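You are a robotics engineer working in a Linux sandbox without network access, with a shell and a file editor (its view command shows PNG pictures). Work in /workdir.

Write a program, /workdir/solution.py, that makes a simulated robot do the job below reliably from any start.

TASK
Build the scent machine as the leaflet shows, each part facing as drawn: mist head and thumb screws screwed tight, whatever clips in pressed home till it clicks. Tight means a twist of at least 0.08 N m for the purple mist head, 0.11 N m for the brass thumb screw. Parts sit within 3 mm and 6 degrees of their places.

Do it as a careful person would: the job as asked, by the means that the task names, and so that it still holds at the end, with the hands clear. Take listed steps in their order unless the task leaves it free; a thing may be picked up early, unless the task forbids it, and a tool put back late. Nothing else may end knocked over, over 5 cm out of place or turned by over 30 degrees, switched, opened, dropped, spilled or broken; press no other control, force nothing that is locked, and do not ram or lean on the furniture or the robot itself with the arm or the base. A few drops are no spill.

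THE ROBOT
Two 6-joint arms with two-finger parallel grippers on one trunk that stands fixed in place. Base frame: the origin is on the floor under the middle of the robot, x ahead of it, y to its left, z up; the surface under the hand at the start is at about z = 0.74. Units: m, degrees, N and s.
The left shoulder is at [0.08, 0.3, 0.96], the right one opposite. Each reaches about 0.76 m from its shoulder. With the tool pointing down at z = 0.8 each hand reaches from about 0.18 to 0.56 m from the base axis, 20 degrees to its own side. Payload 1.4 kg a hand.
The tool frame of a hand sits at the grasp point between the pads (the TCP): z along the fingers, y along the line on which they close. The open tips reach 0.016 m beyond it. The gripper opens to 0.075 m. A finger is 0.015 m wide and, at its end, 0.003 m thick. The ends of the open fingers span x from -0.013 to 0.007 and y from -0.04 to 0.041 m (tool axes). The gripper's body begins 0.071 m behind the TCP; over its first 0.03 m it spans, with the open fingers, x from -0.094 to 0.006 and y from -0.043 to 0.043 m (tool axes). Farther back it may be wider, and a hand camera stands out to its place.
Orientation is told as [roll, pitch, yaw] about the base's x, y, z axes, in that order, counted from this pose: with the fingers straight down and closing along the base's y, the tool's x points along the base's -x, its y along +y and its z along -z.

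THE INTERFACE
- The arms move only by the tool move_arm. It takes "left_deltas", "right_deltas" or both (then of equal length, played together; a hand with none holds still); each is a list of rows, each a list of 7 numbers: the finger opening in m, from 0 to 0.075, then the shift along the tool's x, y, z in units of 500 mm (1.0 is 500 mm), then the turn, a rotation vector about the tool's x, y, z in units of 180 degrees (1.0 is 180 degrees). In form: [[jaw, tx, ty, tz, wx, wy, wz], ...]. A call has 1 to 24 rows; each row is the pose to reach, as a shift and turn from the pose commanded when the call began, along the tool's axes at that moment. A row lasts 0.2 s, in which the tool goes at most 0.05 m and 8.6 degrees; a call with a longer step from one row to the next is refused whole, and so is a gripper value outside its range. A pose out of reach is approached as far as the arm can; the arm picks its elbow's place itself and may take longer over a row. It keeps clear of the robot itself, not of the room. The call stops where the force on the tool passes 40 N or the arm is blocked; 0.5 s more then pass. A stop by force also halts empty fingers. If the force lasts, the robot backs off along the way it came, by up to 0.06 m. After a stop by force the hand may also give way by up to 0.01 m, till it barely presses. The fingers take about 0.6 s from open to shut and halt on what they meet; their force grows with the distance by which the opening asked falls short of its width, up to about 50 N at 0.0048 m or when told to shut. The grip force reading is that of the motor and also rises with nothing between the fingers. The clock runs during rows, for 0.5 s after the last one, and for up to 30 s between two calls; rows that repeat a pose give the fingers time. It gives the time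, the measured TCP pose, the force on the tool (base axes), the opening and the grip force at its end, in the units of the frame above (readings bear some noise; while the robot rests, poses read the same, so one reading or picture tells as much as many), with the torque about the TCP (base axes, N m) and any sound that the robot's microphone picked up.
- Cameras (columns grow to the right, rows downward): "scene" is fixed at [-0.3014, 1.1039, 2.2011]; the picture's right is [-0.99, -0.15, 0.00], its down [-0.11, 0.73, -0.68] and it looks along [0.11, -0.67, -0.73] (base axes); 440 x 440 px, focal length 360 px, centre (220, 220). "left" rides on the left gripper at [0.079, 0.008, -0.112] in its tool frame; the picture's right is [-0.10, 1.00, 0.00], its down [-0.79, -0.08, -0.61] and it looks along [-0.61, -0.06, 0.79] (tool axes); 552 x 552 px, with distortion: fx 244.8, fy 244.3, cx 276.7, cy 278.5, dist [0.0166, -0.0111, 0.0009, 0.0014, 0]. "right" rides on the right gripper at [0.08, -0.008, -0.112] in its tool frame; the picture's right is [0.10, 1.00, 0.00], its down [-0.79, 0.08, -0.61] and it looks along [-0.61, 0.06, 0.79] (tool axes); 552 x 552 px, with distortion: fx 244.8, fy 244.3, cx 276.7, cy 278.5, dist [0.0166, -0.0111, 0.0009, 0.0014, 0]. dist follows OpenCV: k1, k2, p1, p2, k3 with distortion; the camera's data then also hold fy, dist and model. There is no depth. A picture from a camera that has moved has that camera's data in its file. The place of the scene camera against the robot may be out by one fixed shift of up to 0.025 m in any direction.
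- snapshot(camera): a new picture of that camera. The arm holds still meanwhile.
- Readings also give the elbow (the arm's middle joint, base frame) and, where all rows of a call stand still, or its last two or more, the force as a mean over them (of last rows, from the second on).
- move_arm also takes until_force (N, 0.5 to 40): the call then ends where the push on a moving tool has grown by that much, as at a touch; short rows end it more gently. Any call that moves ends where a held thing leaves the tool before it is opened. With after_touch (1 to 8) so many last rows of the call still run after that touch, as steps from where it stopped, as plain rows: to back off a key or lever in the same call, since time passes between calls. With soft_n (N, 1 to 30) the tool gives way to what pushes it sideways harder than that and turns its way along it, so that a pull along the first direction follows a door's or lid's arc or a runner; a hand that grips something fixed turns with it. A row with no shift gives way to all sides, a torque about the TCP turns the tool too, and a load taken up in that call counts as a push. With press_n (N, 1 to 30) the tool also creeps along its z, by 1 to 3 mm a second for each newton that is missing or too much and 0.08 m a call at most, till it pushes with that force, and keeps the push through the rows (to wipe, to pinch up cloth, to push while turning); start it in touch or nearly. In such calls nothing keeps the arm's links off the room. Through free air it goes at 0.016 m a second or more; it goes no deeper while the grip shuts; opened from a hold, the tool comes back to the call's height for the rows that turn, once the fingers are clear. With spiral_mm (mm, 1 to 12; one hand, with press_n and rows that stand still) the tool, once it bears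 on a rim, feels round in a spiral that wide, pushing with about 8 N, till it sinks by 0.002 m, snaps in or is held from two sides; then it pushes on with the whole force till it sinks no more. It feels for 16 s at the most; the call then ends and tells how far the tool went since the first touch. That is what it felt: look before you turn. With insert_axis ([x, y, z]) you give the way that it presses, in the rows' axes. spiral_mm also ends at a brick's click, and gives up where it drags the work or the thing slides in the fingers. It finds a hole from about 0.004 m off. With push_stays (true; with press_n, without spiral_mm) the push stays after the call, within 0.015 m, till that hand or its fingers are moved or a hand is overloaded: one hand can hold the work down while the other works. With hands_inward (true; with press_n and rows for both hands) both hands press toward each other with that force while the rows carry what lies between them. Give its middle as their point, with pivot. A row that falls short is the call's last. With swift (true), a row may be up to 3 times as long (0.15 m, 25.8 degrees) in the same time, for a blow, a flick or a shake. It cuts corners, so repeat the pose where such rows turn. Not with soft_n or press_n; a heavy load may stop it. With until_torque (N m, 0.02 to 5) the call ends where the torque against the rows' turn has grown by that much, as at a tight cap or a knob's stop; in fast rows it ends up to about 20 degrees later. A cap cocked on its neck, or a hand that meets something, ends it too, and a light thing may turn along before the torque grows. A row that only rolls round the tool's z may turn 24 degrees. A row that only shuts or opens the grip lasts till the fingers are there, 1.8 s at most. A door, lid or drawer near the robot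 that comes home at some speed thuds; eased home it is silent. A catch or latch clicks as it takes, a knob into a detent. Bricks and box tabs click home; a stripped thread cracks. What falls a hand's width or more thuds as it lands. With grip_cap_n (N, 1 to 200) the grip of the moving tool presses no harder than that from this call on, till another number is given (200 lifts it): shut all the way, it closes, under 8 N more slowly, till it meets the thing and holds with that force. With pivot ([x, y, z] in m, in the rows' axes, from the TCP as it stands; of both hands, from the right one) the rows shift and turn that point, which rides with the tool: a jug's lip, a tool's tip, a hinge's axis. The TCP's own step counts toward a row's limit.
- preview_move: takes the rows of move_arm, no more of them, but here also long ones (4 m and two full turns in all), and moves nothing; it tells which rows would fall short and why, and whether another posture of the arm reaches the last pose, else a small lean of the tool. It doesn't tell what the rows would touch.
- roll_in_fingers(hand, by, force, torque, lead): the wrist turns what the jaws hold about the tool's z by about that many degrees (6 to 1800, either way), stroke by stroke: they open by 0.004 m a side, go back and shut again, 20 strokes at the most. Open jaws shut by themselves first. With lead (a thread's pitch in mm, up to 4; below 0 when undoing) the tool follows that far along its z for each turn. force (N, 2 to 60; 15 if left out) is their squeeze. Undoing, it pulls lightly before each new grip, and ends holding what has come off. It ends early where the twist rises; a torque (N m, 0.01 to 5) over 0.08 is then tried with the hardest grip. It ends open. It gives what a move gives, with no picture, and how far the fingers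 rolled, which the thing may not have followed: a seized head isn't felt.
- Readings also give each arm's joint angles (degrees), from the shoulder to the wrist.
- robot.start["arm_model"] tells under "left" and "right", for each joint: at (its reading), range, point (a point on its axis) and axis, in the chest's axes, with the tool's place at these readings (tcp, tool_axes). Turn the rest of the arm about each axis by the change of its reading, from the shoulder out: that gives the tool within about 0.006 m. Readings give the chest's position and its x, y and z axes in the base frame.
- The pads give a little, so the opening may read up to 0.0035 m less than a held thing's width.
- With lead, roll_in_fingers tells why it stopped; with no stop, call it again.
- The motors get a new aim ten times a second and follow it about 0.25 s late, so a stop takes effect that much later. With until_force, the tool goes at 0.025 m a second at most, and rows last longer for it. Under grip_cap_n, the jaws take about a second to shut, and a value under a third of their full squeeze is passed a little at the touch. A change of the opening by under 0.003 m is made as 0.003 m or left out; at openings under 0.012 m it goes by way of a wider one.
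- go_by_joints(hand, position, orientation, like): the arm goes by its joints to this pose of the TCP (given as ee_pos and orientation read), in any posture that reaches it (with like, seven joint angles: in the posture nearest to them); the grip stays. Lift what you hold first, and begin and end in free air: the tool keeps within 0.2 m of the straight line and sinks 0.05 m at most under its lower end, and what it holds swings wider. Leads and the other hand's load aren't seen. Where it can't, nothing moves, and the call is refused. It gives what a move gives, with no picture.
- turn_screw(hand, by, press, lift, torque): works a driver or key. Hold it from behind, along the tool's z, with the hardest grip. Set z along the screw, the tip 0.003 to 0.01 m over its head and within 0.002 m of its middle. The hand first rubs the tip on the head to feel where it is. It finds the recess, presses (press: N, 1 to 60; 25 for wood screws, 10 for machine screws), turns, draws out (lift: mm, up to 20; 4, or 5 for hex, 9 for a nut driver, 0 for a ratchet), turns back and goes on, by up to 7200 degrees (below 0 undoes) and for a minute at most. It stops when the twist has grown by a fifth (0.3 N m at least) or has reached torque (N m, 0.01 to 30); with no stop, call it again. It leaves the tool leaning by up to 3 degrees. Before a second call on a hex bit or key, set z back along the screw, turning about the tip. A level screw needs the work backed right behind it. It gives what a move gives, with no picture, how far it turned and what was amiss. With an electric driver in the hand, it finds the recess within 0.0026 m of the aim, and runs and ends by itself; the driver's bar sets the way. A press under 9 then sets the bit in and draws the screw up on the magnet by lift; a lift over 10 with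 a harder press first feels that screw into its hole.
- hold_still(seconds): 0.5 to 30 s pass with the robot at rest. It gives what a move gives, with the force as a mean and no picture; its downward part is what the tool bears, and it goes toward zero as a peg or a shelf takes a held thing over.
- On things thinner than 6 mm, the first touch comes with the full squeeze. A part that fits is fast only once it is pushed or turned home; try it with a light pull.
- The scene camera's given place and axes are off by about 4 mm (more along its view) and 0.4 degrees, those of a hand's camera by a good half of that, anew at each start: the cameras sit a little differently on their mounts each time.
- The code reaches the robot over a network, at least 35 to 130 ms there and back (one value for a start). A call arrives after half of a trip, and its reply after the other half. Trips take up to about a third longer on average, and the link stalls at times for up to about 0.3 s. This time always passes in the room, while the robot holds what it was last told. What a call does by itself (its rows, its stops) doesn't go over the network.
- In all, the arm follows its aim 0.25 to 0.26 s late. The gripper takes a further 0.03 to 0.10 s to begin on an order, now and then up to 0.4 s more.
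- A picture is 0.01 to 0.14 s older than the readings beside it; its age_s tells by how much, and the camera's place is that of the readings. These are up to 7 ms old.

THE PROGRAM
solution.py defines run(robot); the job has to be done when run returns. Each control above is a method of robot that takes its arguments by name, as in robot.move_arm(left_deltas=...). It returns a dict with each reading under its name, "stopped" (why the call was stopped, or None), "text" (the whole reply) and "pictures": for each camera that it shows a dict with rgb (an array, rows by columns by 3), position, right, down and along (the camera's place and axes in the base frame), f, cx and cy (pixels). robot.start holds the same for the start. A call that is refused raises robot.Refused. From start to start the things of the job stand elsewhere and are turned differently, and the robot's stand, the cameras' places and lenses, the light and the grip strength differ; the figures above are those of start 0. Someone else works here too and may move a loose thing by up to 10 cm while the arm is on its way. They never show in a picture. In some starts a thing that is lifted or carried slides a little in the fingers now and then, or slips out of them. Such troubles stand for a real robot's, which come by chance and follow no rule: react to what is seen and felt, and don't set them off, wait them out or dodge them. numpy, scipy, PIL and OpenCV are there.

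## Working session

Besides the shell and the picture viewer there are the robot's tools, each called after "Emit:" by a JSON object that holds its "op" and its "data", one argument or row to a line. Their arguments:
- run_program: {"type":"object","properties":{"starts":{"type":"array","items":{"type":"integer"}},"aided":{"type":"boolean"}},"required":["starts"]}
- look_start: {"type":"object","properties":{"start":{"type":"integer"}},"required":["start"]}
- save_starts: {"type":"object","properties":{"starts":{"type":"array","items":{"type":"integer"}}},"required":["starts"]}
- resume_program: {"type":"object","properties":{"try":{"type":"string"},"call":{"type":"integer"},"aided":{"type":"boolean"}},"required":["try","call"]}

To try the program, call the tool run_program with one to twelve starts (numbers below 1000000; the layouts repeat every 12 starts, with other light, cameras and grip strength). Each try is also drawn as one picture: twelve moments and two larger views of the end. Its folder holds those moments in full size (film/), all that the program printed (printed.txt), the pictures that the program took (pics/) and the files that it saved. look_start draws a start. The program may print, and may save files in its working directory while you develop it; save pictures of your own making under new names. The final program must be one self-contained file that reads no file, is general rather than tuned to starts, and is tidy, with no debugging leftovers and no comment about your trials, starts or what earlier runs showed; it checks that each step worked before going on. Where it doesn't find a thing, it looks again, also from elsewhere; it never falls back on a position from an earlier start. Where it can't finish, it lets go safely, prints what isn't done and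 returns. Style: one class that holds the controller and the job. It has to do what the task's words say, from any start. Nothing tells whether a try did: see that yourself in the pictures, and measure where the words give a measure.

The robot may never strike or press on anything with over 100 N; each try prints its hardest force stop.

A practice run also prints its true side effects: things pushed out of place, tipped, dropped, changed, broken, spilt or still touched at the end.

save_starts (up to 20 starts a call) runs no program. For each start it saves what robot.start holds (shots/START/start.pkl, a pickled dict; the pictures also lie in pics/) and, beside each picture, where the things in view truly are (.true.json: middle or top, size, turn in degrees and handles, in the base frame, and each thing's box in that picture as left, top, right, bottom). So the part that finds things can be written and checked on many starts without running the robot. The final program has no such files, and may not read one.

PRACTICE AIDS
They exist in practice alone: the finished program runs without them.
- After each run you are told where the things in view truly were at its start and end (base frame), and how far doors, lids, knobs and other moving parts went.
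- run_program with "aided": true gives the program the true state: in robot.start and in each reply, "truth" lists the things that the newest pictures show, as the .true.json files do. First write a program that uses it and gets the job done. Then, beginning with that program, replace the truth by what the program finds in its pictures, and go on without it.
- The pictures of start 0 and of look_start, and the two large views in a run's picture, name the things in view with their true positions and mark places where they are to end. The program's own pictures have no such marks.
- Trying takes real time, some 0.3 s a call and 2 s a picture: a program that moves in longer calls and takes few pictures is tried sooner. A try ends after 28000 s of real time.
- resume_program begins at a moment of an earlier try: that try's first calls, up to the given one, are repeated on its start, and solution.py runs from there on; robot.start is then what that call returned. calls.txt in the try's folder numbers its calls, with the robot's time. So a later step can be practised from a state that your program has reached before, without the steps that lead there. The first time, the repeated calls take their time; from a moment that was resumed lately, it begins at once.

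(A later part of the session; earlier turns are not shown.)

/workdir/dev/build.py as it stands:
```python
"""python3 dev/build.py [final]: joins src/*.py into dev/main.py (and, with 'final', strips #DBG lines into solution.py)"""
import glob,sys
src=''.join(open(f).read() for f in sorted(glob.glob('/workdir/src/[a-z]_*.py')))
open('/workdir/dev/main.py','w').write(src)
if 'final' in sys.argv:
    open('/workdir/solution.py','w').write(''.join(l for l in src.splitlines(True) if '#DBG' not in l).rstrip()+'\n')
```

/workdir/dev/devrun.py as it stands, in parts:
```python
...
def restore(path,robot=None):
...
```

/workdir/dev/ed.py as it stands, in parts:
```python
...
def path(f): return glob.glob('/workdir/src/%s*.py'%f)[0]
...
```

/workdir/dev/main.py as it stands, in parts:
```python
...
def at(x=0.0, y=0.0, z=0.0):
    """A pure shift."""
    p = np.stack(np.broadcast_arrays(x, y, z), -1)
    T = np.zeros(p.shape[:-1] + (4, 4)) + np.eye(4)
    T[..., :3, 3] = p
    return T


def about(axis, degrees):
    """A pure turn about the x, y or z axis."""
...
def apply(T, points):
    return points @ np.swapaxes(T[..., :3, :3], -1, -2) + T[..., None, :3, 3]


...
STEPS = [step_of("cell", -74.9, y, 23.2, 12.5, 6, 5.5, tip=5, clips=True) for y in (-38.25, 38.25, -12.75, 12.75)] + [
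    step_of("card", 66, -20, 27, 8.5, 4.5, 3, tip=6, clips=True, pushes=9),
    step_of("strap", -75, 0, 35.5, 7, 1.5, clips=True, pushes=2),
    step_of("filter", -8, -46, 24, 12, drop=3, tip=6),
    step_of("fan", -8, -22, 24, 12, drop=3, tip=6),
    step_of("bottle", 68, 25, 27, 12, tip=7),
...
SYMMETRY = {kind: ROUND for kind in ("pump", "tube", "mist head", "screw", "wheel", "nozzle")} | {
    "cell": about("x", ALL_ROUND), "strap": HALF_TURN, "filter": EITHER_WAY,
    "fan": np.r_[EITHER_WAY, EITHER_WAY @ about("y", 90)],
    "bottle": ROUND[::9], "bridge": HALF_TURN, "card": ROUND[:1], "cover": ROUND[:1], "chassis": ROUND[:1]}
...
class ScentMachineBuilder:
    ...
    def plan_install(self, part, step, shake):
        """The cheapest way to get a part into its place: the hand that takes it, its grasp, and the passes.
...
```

```bash
cd /workdir && cat src/r_job.py
```

```text
    # ------------------------------------------------------------ fitting a part

    def plan_return(self, hand, part, first, prices, last):
        """The cheapest way to turn a part by passing it to the other hand and back: cost, first grasp and passes."""
        grasps = grasps_of(part.kind)
        fingers = grasps.poses[:, :3, 2]
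        untried = prices + 2 * (fingers @ fingers[[first.argmin(), last.argmin()]].T).max(1)
        for _ in range(16):
            away = np.add(*apart(grasps.poses, grasps.poses[untried.argmin()]))
            between = np.where(away < 12, prices, np.inf)
            back = self.plan_handover(OTHER[hand], part, grasps, between, last)
            between = np.where(np.arange(len(prices)) == (back and back.first), 0, np.inf)
            out = back and self.plan_handover(hand, part, grasps, first, between)
            if out:
                return out.cost + back.cost + 2 * HANDOVER_PRICE, hand, out.first, [prices + away / 3, last], None
            untried[away < 25] = np.inf
        return np.inf, hand, 0, None, None

    def plan_relay(self, hand, part, first, last):
        """Ways to stand a part where the other hand can take it: for each, its cost, first grasp and spot."""
        for *spot, _ in self.free_spots(part, [370, 0], 25)[:10]:
            T = at(*spot) @ at(z=-part.shape.corners[:, 2].min()) @ ROUND
            down, up = (prices + self.offers(h, part, T, [(8, 0), (4, 0.8)], upright=3).cost
                        for h, prices in ((hand, first), (OTHER[hand], last)))
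            yield down.min() + up.min() + RELAY_PRICE, hand, down.argmin(), None, T

    def plan_install(self, part, step, shake):
        """The cheapest way to get a part into its place: the hand that takes it, its grasp, and the passes.

        Each pass to the other hand is given by the prices of that hand's grasps. The passes are
        None where the part is only taken up, to be laid down, on that spot if one is given, and taken anew.
        """
        def cheapest():
            return min(plans, key=lambda plan: plan[0])

        grasps, turns, lifts = grasps_of(part.kind), part.turns, np.unique([0, step.drop])
        prices = grasps.prices + shake * self.rng.random(len(grasps.prices))
        goals = (at(z=lifts)[:, None] @ self.chassis.T @ step.place @ turns).reshape(-1, 4, 4)
        early = np.repeat(lifts > 0, len(turns)) * (1.8 if step.pushes else 0.3)
        there = {hand: self.offers(hand, part, goals, [(4, 0), (2, 0.5)], early, upright=1 + 10 * step.twist,
                                   rise=step.rim + 38) for hand in SIDE}
        last = {hand: prices + there[hand].cost for hand in SIDE}
        for bold in (False, True):
            here, plans = self.ways_to_take(part, bold), []
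            first = {hand: prices + here[hand].cost + np.maximum(here[hand].cost - 6, 0) for hand in SIDE}
            for hand in SIDE:
                direct = first[hand] + there[hand].cost
                plans.append((direct.min(), hand, direct.argmin(), [], None))
                plans.append((first[hand].min() + 20, hand, first[hand].argmin(), None, None))
            for hand in SIDE if part.kind in STUBBY and part.T[2, 2] > 0.9 else ():
                if first[hand].min() + last[OTHER[hand]].min() + RELAY_PRICE < cheapest()[0]:
                    plans += self.plan_relay(hand, part, first[hand], last[OTHER[hand]])
            for hand in SIDE if part.kind not in HEAVY else ():
                if first[hand].min() + last[OTHER[hand]].min() + HANDOVER_PRICE < cheapest()[0]:
                    passing = self.plan_handover(hand, part, grasps, first[hand], last[OTHER[hand]])
                    if passing:
                        plans.append((passing.cost + HANDOVER_PRICE, hand, passing.first, [last[OTHER[hand]]], None))
                if first[hand].min() + last[hand].min() + 3 * HANDOVER_PRICE < cheapest()[0]:
                    plans.append(self.plan_return(hand, part, first[hand], prices, last[hand]))
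            cost, hand, g, passes, spot = cheapest()
            if cost < 8:
                break
        self.note("plan", part.kind, cost, "bold" * bold, hand, passes and len(passes) if spot is None else spot[0, :2, 3], grasps.widths[g], grasps.poses[g][:3, 3], "tilts", slope(-here[hand].tool[g][:3, 2]), slope(-there[hand].tool[g][:3, 2]), "z", there[hand].pose[g][2, 3], [round(p[0], 1) for p in plans])  #DBG
        return SimpleNamespace(cost=cost, hand=hand, g=g, passes=passes, spot=spot, here=here[hand], there=there,
                               stand=self.chassis.T)

    def install(self, part, step, shake):
        """Picks a part up, passes it from hand to hand if need be, and lowers it into its place."""
        plan = self.plan_install(part, step, shake)
        hand, g, drift = plan.hand, plan.g, np.eye(4)
        if not np.isfinite(plan.cost):
            self.make_room(part)
            raise Trouble("there was no way to take the " + part.kind)
        if part is self.cover and plan.passes is not None:  # once it is held, the cover hides the chassis
            self.travel(hand, at(z=45) @ plan.there[hand].tool[g], JAW_OPEN)
            self.register(hand, 5)
            self.register(hand)
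            drift = self.drift[hand]
        self.pick(hand, part, plan.here, g)
        if plan.passes is None:
            self.put_down(hand, plan.spot)
            raise Trouble("the %s has to be taken in another way" % part.kind)
        for prices in plan.passes:
            g, hand = self.hand_over(hand, part, prices), OTHER[hand]
        place = inv(plan.stand) @ plan.there[hand].pose[g]
        place[2, 3], part.turned = step.place[2, 3], 0.0
        self.seat(hand, part, step, place, plan.there[hand].jaw[g], drift)

    def seat(self, hand, part, step, place, jaw, drift):
        """Brings the held part over its place on the chassis, feels it in, pushes it home if it clips and lets go."""
        def over(lift):
            return at(z=lift) @ self.chassis.T @ place @ inv(part.grip)

        def look(doubt):
            self.check_held(hand, self.view_from(hand) if part is self.cover else self.register(hand, doubt))

        def fits_at(lift):
            T = at(z=lift) @ self.chassis.T @ place @ part.turns @ inv(part.grip)
            return np.isfinite(self.strain(hand, T, step.rim, 0) + crowding(self.room(), T, part.width, 2))

        def come_over():
            self.travel(hand, over(step.rim + 32))
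            self.drift[hand] = drift
            look(5)

        come_over()
        aside, pushes = np.zeros(2), 0
        for attempt in range(max(5, step.pushes)):
            fitting = fits_at(step.drop + 3)
            if not fitting.any():
                raise Trouble("the %s cannot be put in as it is held" % part.kind)
            if not fitting[0]:
                place = place @ min(part.turns[fitting], key=lambda turn: apart(turn, np.eye(4))[1])
                come_over()
            self.steer(hand, over(step.rim + 10))
            for _ in range(2):
                look(1)
                self.settle(hand, at(*aside) @ over(step.rim + 5), 0.6, 5)
            self.true(part.kind)  #DBG
            if step.kind == "screw":
                self.touch_beside(hand, part, step)
                self.settle(hand, at(*aside) @ over(step.rim + 4), 0.6, 5)
                self.true(part.kind)  #DBG
            grip = part.grip
            went_in = self.edge_in(hand, part, step, place) if step.tip else self.feel_in(hand, part, step)
            if went_in and step.kind == "mist head":
                self.stir(hand, part)
            if went_in and pushes < step.pushes and fits_at(1)[0]:
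                went_in, pushes = self.push_home(hand, part.grip[:3, 3]), pushes + 1
            if went_in and (self.clicks or self.in_line(hand, part, step, place, attempt < 3)):
                self.let_go(hand, jaw)
                return
            self.relax(hand)
            self.lift_out(hand, step.rim + 20 - self.lift_of(hand, step))
            look(4)
            # Where the rim has tipped the part in the fingers, the next try goes toward its lower side.
            tipped = step_between(self.tool(hand) @ grip, part.T)[3:5]
            aside = tipped[::-1] * [1, -1] if norm(tipped) > 4 else self.rng.normal(size=2) * (attempt > 0)
            aside = min(1.2 + 0.3 * attempt, 2.1) * unit(aside)
        part.misfits = part.kind == "wheel" and not pushes
        raise Trouble("the %s does not go in" % part.kind)

    def in_line(self, hand, part, step, place, by_sight):
        """Whether the held part has gone down in its place, and not beside it or askew."""
        goal = self.chassis.T @ place
        off = step_between(goal, self.tool(hand) @ part.grip)
        if by_sight and part is not self.cover:
            view = self.view_from(hand)
            fit = self.see_held(hand, view, False)
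            self.picture(view, part, fit.T, "line")  #DBG
            off = step_between(goal, fit.T) if fit.slid else off
        self.note("in line", part.kind, off)  #DBG
        return norm(off[:2]) < 6.5 and off[2] < max(step.rest, step.drop) + 7 and norm(off[3:5]) < 12

    def lift_of(self, hand, step):
        """How far the held part is above its place."""
        self.note("lift", step_between(self.chassis.T @ step.place, self.tool(hand) @ self.held[hand].grip)[:3])  #DBG
        return (self.tool(hand) @ self.held[hand].grip)[2, 3] - step.place[2, 3]

    def gauge(self, hand, part, step):
        """Corrects the grip on a part that bears on its rim, along the line of sight, which is judged worst."""
        sight = unit(self.mount[hand][:3, 3] - part.grip[:3, 3])
        error = np.clip(step.rim - self.lift_of(hand, step), -5, 5) * (self.tool(hand)[2, :3] @ sight)
        part.grip, part.gripped = (at(*error * sight) @ grip for grip in (part.grip, part.gripped))

    def touch_beside(self, hand, part, step):
        """Touches the cover beside a hole with the held part, to learn at what height the hole begins."""
        start = at(*9 * unit((self.chassis.T - part.T)[:2, 3])) @ self.tool(hand)
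        self.steer(hand, start)
        self.touch_down(hand)
        self.gauge(hand, part, step)
        self.drift[hand] = at(z=step.rim - self.lift_of(hand, step)) @ self.drift[hand]
        self.relax(hand)
        self.slide(hand, at(z=6) @ self.tool(hand), 3.0)

    def feel_in(self, hand, part, step):
        """Lowers the held part onto its peg or into its hole, feeling round if need be; tells whether it went in."""
        low = max(step.rest, step.drop)
        for _ in range(3):
            self.touch_down(hand)
            self.bear_down(hand, self.tool(hand), 7, part.grip[:3, 3])
            if self.clicks or self.lift_of(hand, step) < step.rest + 0.2 * min(step.rim - step.rest, 13):
                return True
            down = -self.tool(hand)[2, :3]
            self.send(hand, np.array([self.aim[hand]] * 6), press_n=7, spiral_mm=6, insert_axis=down.tolist())
            sank, lift = self.reading["stopped"], self.lift_of(hand, step)
            self.relax(hand)
            if not sank or lift < low + 5:
                return lift < low + (5 if sank else 0.3 * min(step.rim - low, 13))
        return False

    def stir(self, hand, part):
        """Moves the held part round as it bears down, so that it does not stay perched on the rim of a neck."""
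        angles = np.radians(np.arange(1, 49) * 22.5)
        radii = 7 * np.sqrt(np.abs(np.sin(angles / 6)))
        self.lean(hand, at(radii * np.cos(angles), radii * np.sin(angles)) @ self.tool(hand), 5, part.grip[:3, 3])

    def edge_in(self, hand, part, step, place):
        """Lowers the held part into its pocket, one end first where it meets the rim; tells whether it went in."""
        low = max(step.rest, step.drop) + 2 * (part is self.cover)
        self.touch_down(hand)
        lift = self.lift_of(hand, step)
        if self.clicks or lift < low + 0.25 * min(step.rim - low, 13):
            return True
        if part is not self.cover:
            self.gauge(hand, part, step)
        low += min(0.4 * (step.rim - low), 4.5)
        for _ in range(3):
            before = self.lift_of(hand, step)
            self.dip_and_slide(hand, part, place, step.tip)
            self.touch_down(hand)
            lift = self.lift_of(hand, step)
            if self.clicks or lift < low or lift > before - 5:
                break
        return self.clicks or lift < low

    def dip_and_slide(self, hand, part, place, tip):
        """Tips the held part, sweeps its low end sideways till that dips in, slides it up to the end and levels it."""
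        def end_at(side):
            corners = apply(place, part.shape.corners)
            return at(side * (side * corners[:, 0]).max(), place[1, 3], corners[:, 2].min())

        def poses(side, along, across, swivel, tip, lift=0.0):
            end, middle = end_at(side), at(*place[:3, 3])
            lift += (self.tool(hand) @ part.grip @ inv(place) @ end - end)[2, 3]
            return (self.chassis.T @ at(inward * side * along, across, lift) @ end @ about("y", side * tip) @ inv(end)
                    @ middle @ about("z", swivel) @ inv(middle) @ place @ inv(part.grip))

        def price(side):
            T = poses(side, np.array([-short, 2]), 0, 0, tip)
            hemmed_in = np.minimum(crowding(self.room(), T, part.width), 4)
            return (self.strain(hand, T, 10, 0) + hemmed_in).max() + 1.5 * self.rng.random()

        def wave(count, rows):
            return np.sin(2 * np.pi * count * np.arange(1, rows + 1) / rows)

        inward, short, far = (-1, 6, 9) if part is self.cover else (1, 4.5, 14)  # the tool trails by much of that
        side = min((-1, 1), key=price)
        point = (part.grip @ inv(place) @ end_at(side))[:3, 3]
        start = poses(side, -short, 0, 0, tip, 5)
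        self.slide(hand, at(z=5) @ self.tool(hand), 4.0)
        self.steer(hand, start, 3.0)
        self.settle(hand, start, 1.0, 2)
        self.touch_down(hand)
        self.note("dip", side, step_between(self.chassis.T @ place, self.tool(hand) @ part.grip))  #DBG
        for along, across, swivel, tips, force in (
                (-short, wave(1.5, 71) * np.linspace(short + 6, short, 71), 0, tip, 4),
                (np.linspace(-short, far, 23), 3 * wave(3, 23), 1.5 * wave(2, 23), tip, 3),
                (np.linspace(far, far - 5, 23), 3 * wave(3, 23), 1.5 * wave(2, 23), np.linspace(tip, 0, 23), 3)):
            self.lean(hand, poses(side, along, across, swivel, tips), force, point)
            self.note("slid", step_between(self.chassis.T @ place, self.tool(hand) @ part.grip))  #DBG
        self.relax(hand)

    def push_home(self, hand, point):
        """Pushes down ever harder till there is a click, unless the tool slides off; tells whether it clicked."""
        start = self.tool(hand)
        for force in (13, 19, 25, 31):
            if self.clicks or apart(start, self.tool(hand))[0] > 14:
                break
            try:
                self.bear_down(hand, start, force, point)
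            except Trouble:  # the robot ends a push that it takes for a collision
                self.relax(hand)
                break
        return self.clicks > 0

    def is_in(self, part, step):
        """Looks from two sides whether a part sits in its place, and notes it if so."""
        part.place = None
        if part.T is None or norm((part.T - self.chassis.T @ step.place)[:2, 3]) > 15:
            return False
        places = step.place @ SYMMETRY[part.kind]
        place = places[apart(self.chassis.T @ places, part.T)[1].argmin()]
        hand, views = min(SIDE, key=self.parked.get), []
        for _ in range(2):
            point = (self.chassis.T @ place)[:3, 3] + [0, 0, 6 + 45 * (part is self.cover)]
            T = self.viewpoint(hand, point, views, 140, part)
            if T is not None:
                self.travel(hand, T, JAW_OPEN)
            before = self.chassis.T
            view = self.view_from(hand) if part is self.cover else self.register(hand, 3)
            for earlier in views:
                earlier.T = self.chassis.T @ inv(before) @ earlier.T
            views.append(view)
        goal = self.chassis.T @ place
        fits = [self.judge(part, views, at(z=lift) @ goal, spread([1.5, 1.5, 2.5], 3))
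                for lift in np.arange(0, min(step.rim, 16) + 1, 3.5)]
        if part is not self.cover:
            tipped = [nudged(goal, [0, 0, 5, *tip, 0]) for tip in ((12, 0), (-12, 0), (0, 12), (0, -12))]
            if part.kind in ("fan", "filter"):  # these may stand on a corner in their slots
                cornered = step.place @ at([5, -5, 0], 0, 7) @ about("y", [-30, 30, 45]) @ inv(step.place)
                tipped += list(self.chassis.T @ cornered @ place)
            askew = [self.judge(part, views, T, spread(3, 5)) for T in tipped]
            for fit in *askew, self.refit(part, views, at(z=4) @ goal, spread(3, 8)):
                fit.merit -= 0.04
                fits.append(fit)
        fit = max(fits, key=lambda fit: fit.merit)
        off, part.T = step_between(goal, fit.T), fit.T
        if len(part.turns) > 8:
            axis = goal[:3, 0 if part.kind == "cell" else 2]
            off[3:] -= axis * (axis @ off[3:])
        self.note("is_in", part.kind, fit.merit, fit.support, off)  #DBG
        self.true(part.kind)  #DBG
        for view in views: self.picture(view, part, fit.T, "in")  #DBG
        shift, turn, lift = (6, 2, 8) if part is self.cover else (3, 7, step.rest + 2.5)
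        if fit.merit > 0.5 and norm(off[:2]) < shift and norm(off[3:]) < turn and off[2] < lift:
            part.T, part.place, part.lift = goal, place, off[2]
        return part.place is not None

    def point_at(self, part, T):
        """Brings a hand's shut fingertips over the origin of T, on top of a part; gives it and its pose from T."""
        yaw, pitch, spin = every_mix(np.arange(0, 360, 15), (0, 15, 30, -15, 42, 54), (0, 90, -90))
        tips = at(np.where(spin, 1, np.where(pitch > 0, 3, -1)), 0, -16)
        poses = about("z", yaw) @ about("y", -pitch) @ DOWN @ about("z", spin) @ tips
        T, across = T @ poses, 2 * np.abs(poses[:, 0, 0]) * (part.kind in ("cell", "card"))
        price = (crowding(self.room(part), at(z=2) @ T, 0) + across + np.abs(pitch) / 20 + np.abs(spin) / 30
                 + 0.3 * self.rng.random(len(T)))
        cost = {hand: price + self.strain(hand, T) + self.parked[hand]
                + np.abs(self.reach(hand, T)[0] - self.joints(hand)).max(1) / 200 for hand in SIDE}
        hand = min(SIDE, key=lambda hand: cost[hand].min())
        if not np.isfinite(cost[hand].min()):
            raise Trouble("the fingertips cannot get at the " + part.kind)
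        self.set_jaw(hand, 0, grip_cap_n=15)
        self.travel(hand, at(z=25) @ T[cost[hand].argmin()])
        return hand, poses[cost[hand].argmin()]

    def drag(self, part):
        """Draws a part that cannot be taken where it lies toward the open, with the fingertips on top of it."""
        points = apply(part.T, hull_points(part.kind))
        ways = np.linspace(0, 35, 16)[:, None, None] * ROUND[:, :3, 0]
        room = distance_transform_edt(self.table & (self.room(part)[1] < points[:, 2].min() + 4))
        ends = points + ways[:, :, None]
        gain = np.minimum(height(room, ends), 30) - norm(ends[..., :2] - [420, 0], axis=-1) / 4
        top = at(*part.T[:2, 3], height(widened(relief_of([part]), 3), part.T[:3, 3]))
        hand, pose = self.point_at(part, top)
        self.look(hand, part)
        self.settle(hand, at(z=5) @ top @ pose, 1.0, 4)
        self.touch_down(hand)
        way = at(*ways[:, gain.mean((0, 2)).argmax()].T)
        self.lean(hand, way @ self.tool(hand), 3, np.array([0, 0, 16.0]))
        part.T = way[-3] @ part.T
        self.relax(hand)
        self.slide(hand, at(z=30) @ self.tool(hand))

    def make_room(self, part):
        """Sets aside a loose part that hems this one in, or else draws this one toward the open."""
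        for other in self.others(part, *self.large.values()):
            if other.place is None and apart(other.T, part.T)[0] < other.shape.radius + part.shape.radius + 40:
                T, other.T = other.T, None
                helps = any(np.isfinite(ways.cost).any() for ways in self.ways_to_take(part, True).values())
                other.T = T
                self.note("neighbour", other.kind, helps)  #DBG
                if self.rng.random() < (0.85 if helps else 0.2):
                    return self.set_aside(other)
        return self.drag(part)

    def press(self, part):
        """Presses a part home with the shut fingertips, till it clicks."""
        top = at(*part.place[:2, 3], apply(part.place, part.shape.corners)[:, 2].max() + max(part.lift, 0))
        hand, pose = self.point_at(part, self.chassis.T @ top)
        pose = top @ pose
        self.register(hand, 4)
        self.steer(hand, at(z=9) @ self.chassis.T @ pose)
        self.register(hand)
        self.settle(hand, at(z=5) @ self.chassis.T @ pose, 0.8, 5)
        self.touch_down(hand)
        self.note("touched", step_between(self.chassis.T @ pose, self.tool(hand)))  #DBG
        if (self.tool(hand) - self.chassis.T @ pose)[2, 3] > -12:
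            self.push_home(hand, np.array([0, 0, 16.0]))
        self.relax(hand)
        self.slide(hand, at(z=25) @ self.tool(hand))
        if not self.clicks:
            raise Trouble("the %s did not click" % part.kind)

    def twist(self, hand, part, angles, torque):
        """Turns a gripped part clockwise through these angles; tells whether that much torque stopped it."""
        self.relax(hand)
        start = self.tool(hand)
        axis = at(*apply(start, np.array([[PAD, 0, 12]]))[0])
        poses = at(z=-np.minimum(angles / 7.5, 4)) @ axis @ about("z", -angles) @ inv(axis) @ start
        self.send(hand, self.command(hand, poses), until_torque=torque)
        stopped = "torque" in (self.reading["stopped"] or "")
        part.turned += apart(start, self.tool(hand))[1]
        self.note("turned", apart(start, self.tool(hand))[1], self.tool(hand)[2, 3] - part.T[2, 3], self.reading[hand + "_torque"])  #DBG
        self.relax(hand)
        return stopped

    def tighten(self, part, step):
        """Screws a part in, half a turn at a time, till it holds more than its twist in two grips running.

        Far from the shoulder, the hand leans. A part that is all the way down, and still lets the
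        hand go round, slips in the fingers, which takes more than its twist too.
        """
        def arc(hand, lean):
            T = at(*part.T[:3, 3] + [0, 0, z - 12]) @ about("z", -np.arange(0, 720, 7.5)) @ DOWN
            T = T @ about("y", -lean) @ at(-PAD, 0, -12)
            q, spare = self.reach(hand, T)
            runs = np.array([np.cumprod(spare[k:k + 24] > 5).sum() for k in range(48)])
            k = np.argmax(runs - np.abs(SIDE[hand] * q[:48, 5] - 88) / 1000)
            return T[k:k + runs[k]], runs[k] - lean / 3 + np.min(spare[k:k + max(runs[k], 1)], initial=16) / 4

        z, width, force = KNURLS[part.kind]
        hand, lean = max(product(SIDE, (0, 6, 12)), key=lambda way: arc(*way)[1])
        T, stopped, firm = arc(hand, lean)[0], False, 0
        self.note("arc", hand, lean, len(T), [round(arc(hand, a)[1], 1) for a in (0, 6, 12)])  #DBG
        if len(T) < 7:
            raise Trouble("the %s is too far off to be turned" % part.kind)
        self.travel(hand, at(z=25) @ T[0], width + 14)
        self.register(hand, 5)
        for _ in range(int(step.thread / 7.5 / (len(T) - 1)) + 10):
            self.register(hand)
            T, to_go = arc(hand, lean)[0], step.thread - part.turned
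            if len(T) < 6:
                break
            self.steer(hand, T[0], 3)
            self.settle(hand, T[0], 1.0)
            self.shut(hand, part, width, force)
            # The joints' friction may stop a brisk stroke, so only slow ones count as a test.
            slow = stopped or -70 < to_go < 35
            angles = np.arange(1, 25) * 1.5 if slow else np.arange(1, len(T)) * 7.5
            angles = angles[slow | (to_go < 0) | (angles < to_go - 15)]
            stopped = self.twist(hand, part, angles, (1.8 if slow else 1.15) * step.twist)
            firm = firm + 1 if slow and stopped else 0
            self.set_jaw(hand, width + 14)
            if firm == 2 or part.turned > step.thread + 400:
                break
            self.play(hand, self.command(hand, at(z=3) @ T[apart(T, self.tool(hand))[1].argmin()::-1]))
        self.slide(hand, at(z=30) @ self.tool(hand))
        beyond = part.turned - step.thread
        if not (self.is_in(part, step) and part.lift < (2 if beyond > -60 else 0.3) and (firm == 2 or beyond > 400)):
            raise Trouble("the %s is not tight" % part.kind)

    # ------------------------------------------------------------ the job

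    def report(self, words):
        print("%4.0f s: %s." % (self.reading["clock"], words))

    def next_part(self, kind):
        """A loose part of this kind, freshly located; of several, the least tried, and then the highest."""
        if kind == "cover":
            self.locate_large(self.cover)
            return self.cover
        loose = [part for part in self.parts if part.kind == kind and part.place is None]
        part = min(loose, key=lambda part: (np.inf, 0) if part.T is None else (
            len(part.tries) * (beside_chassis(self.chassis.T, part) > 0), -part.T[2, 3]))
        self.locate(part)
        if kind in ("strap", "wheel") and part.misfits:  # these go on one way up only
            part.T, part.misfits = part.T @ OVER[1], 0
        part.tries.append(part.T)
        return part

    def complete(self, step):
        """Carries out one step of the leaflet, starting over from what is seen whenever something goes wrong."""
        part, presses = None, 0
        for attempt in range(24):
            try:
                if attempt:
                    self.recover()
                if part and self.is_in(part, step) and presses > 1 and (part.lift > 2 or step.kind == "strap"):
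                    part.place, part.misfits = None, part.lift <= 2
                if part is None or part.place is None:
                    part, presses = self.next_part(step.kind), 0
                    self.install(part, step, 0.4 * min(attempt, 6))
                    if not self.is_in(part, step):
                        raise Trouble("the %s does not sit in its place" % step.kind)
                if step.clips and not self.clicks:
                    presses += 1
                    self.press(part)
                if step.twist:
                    self.tighten(part, step)
                return
            except MISHAPS as trouble:
                self.note("TROUBLE", trouble, "" if isinstance(trouble, Trouble) else "EXC " + __import__("traceback").format_exc()[-700:])  #DBG
                if any(other.misses > 4 for other in self.parts):
                    raise
                self.report("starting over, since %s" % trouble)
        raise Trouble("the %s could not be fitted" % step.kind)

    def prepare(self):
        """Takes stock and, if it can, brings the chassis within easy reach."""
        self.take_stock()
        for attempt in range(3):
            try:
                if attempt:
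                    self.recover()
                return self.bring_chassis()
            except MISHAPS as trouble:
                self.note("TROUBLE", trouble)  #DBG
                self.report("starting over, since %s" % trouble)
        self.recover()

    def stand_clear(self):
        """Takes both hands away from the work, empty."""
        for attempt in range(3):
            try:
                if attempt or any(self.held.values()):
                    self.machine_known = True
                    self.recover()
                for hand in sorted(SIDE, key=self.parked.get):
                    self.park(hand)
                return
            except MISHAPS as trouble:
                self.report("standing clear again, since %s" % trouble)

    def build(self):
        todo = list(STEPS)
        try:
            self.prepare()
            while todo:
                self.complete(todo[0])
                self.report("the %s is in" % todo.pop(0).kind)
            self.report("the scent machine is built")
        except MISHAPS as trouble:
            self.report("giving up, since %s. Not done: %s" % (trouble, ", ".join(step.kind for step in todo)))
        self.stand_clear()


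def run(robot):
    cv2.setNumThreads(1)
    ScentMachineBuilder(robot).build()
```

```bash
cd /workdir && ls runs/060_start104 | head -40 | tr '\n' ' '; cat > /tmp/t10.py <<'EOF'
import sys;sys.path.insert(0,'/workdir/dev')
from devrun import *
import glob,re
for run in sys.argv[1:]:
    run='/workdir/runs/'+run
    cks=sorted(glob.glob(run+'/ck_s[0-9]*.pkl'),key=lambda s:int(re.findall(r's(\d+)\.pkl',s)[0]))
    for ck in cks[::-1]:
        b=restore(ck)
        if b.parts[-1].place is None:break
    part=b.parts[-1];T0=part.T.copy();step=STEPS[-1]
    for ang in (180,127,90):
        R=about('z',40)@about('x',ang)
        floor=T0[2,3]-9.5
        part.T=at(*T0[:2,3],floor-apply(R,part.shape.corners)[:,2].min())@R
        part.turns=SYMMETRY['nozzle'];N=[];b.note=lambda *w:N.append(w) if w[0]=='plan' else 0
        t=time.time();p=b.plan_install(part,step,0)
        print(run[-12:],ck[-9:],ang,round(p.cost,1),p.hand,None if p.passes is None else len(p.passes),N[-1][-1],'%.0f s'%(time.time()-t),flush=True)
EOF
(python3 /tmp/t10.py 060_start104 060_start106 060_start107 > /tmp/o1.txt 2>&1 &) ; python3 /tmp/t10.py 060_start108 060_start109 060_start110 > /tmp/o2.txt 2>&1; sleep 8; cat /tmp/o1.txt /tmp/o2.txt
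```

```text
c calls.txt ck_end.pkl ck_s0.pkl ck_s1.pkl ck_s10.pkl ck_s11.pkl ck_s12.pkl ck_s13.pkl ck_s14.pkl ck_s15.pkl ck_s16.pkl ck_s17.pkl ck_s2.pkl ck_s3.pkl ck_s4.pkl ck_s5.pkl ck_s6.pkl ck_s7.pkl ck_s8.pkl ck_s9.pkl ck_stock.pkl film film.png log.txt pics printed.txt solution.py 060_start104 k_s17.pkl 180 6.4 left 1 [inf, 20.1, inf, inf, 6.4] 2 s
060_start104 k_s17.pkl 127 5.9 left 1 [inf, 20.6, inf, inf, 5.9] 1 s
060_start104 k_s17.pkl 90 7.2 left 1 [inf, 20.4, inf, inf, 7.2] 1 s
060_start106 k_s17.pkl 180 5.9 left 1 [inf, 20.4, inf, 21.8, 5.9] 2 s
060_start106 k_s17.pkl 127 8.3 right 1 [inf, 24.1, inf, 21.0, 9.0, 8.3] 3 s
060_start106 k_s17.pkl 90 10.9 right 1 [inf, 24.5, inf, 21.1, inf, 10.9, inf] 30 s
060_start107 k_s17.pkl 180 5.5 left 1 [inf, 20.1, inf, inf, 5.5] 2 s
060_start107 k_s17.pkl 127 5.3 left 1 [inf, 20.3, inf, inf, 5.3] 1 s
060_start107 k_s17.pkl 90 7.0 left 1 [inf, 20.1, inf, inf, 7.0] 2 s
060_start108 k_s17.pkl 180 6.2 left 1 [inf, 20.1, inf, inf, 6.2] 3 s
060_start108 k_s17.pkl 127 7.0 left 1 [inf, 21.6, inf, inf, 7.0] 1 s
060_start108 k_s17.pkl 90 8.1 left 1 [inf, 21.6, inf, inf, 8.1] 6 s
060_start109 k_s17.pkl 180 6.2 left 1 [inf, 20.4, inf, inf, 6.2] 2 s
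060_start109 k_s17.pkl 127 11.7 left 1 [inf, 26.4, inf, 23.5, 11.7] 11 s
060_start109 k_s17.pkl 90 18.5 left 1 [inf, 27.2, inf, 23.7, 18.5, inf] 23 s
060_start110 k_s17.pkl 180 7.0 left 1 [inf, 20.1, inf, inf, 7.0] 3 s
060_start110 k_s17.pkl 127 7.5 left 1 [inf, 20.3, inf, inf, 7.5] 3 s
060_start110 k_s17.pkl 90 9.2 left 1 [inf, 20.1, inf, inf, 9.2] 14 s
```

```bash
cd /workdir && python3 dev/build.py final && awk 'length>120' solution.py | wc -l && grep -n -E 'DBG|self\.note|self\.picture|self\.true|self\.save|open\(' solution.py | head; python3 -m pyflakes solution.py 2>/dev/null | head; python3 -c "import ast;ast.parse(open('/workdir/solution.py').read())" && cp solution.py /tmp/sol_062.py && rm -rf src_062 && cp -r src src_062 && wc -l solution.py && df -h /workdir | tail -1 && free -m | head -2
```

```text
0
2677 solution.py
/dev/vda        252G   21G   61G  26% /
               total        used        free      shared  buff/cache   available
Mem:            3984         416        2940          13         905        3568
```

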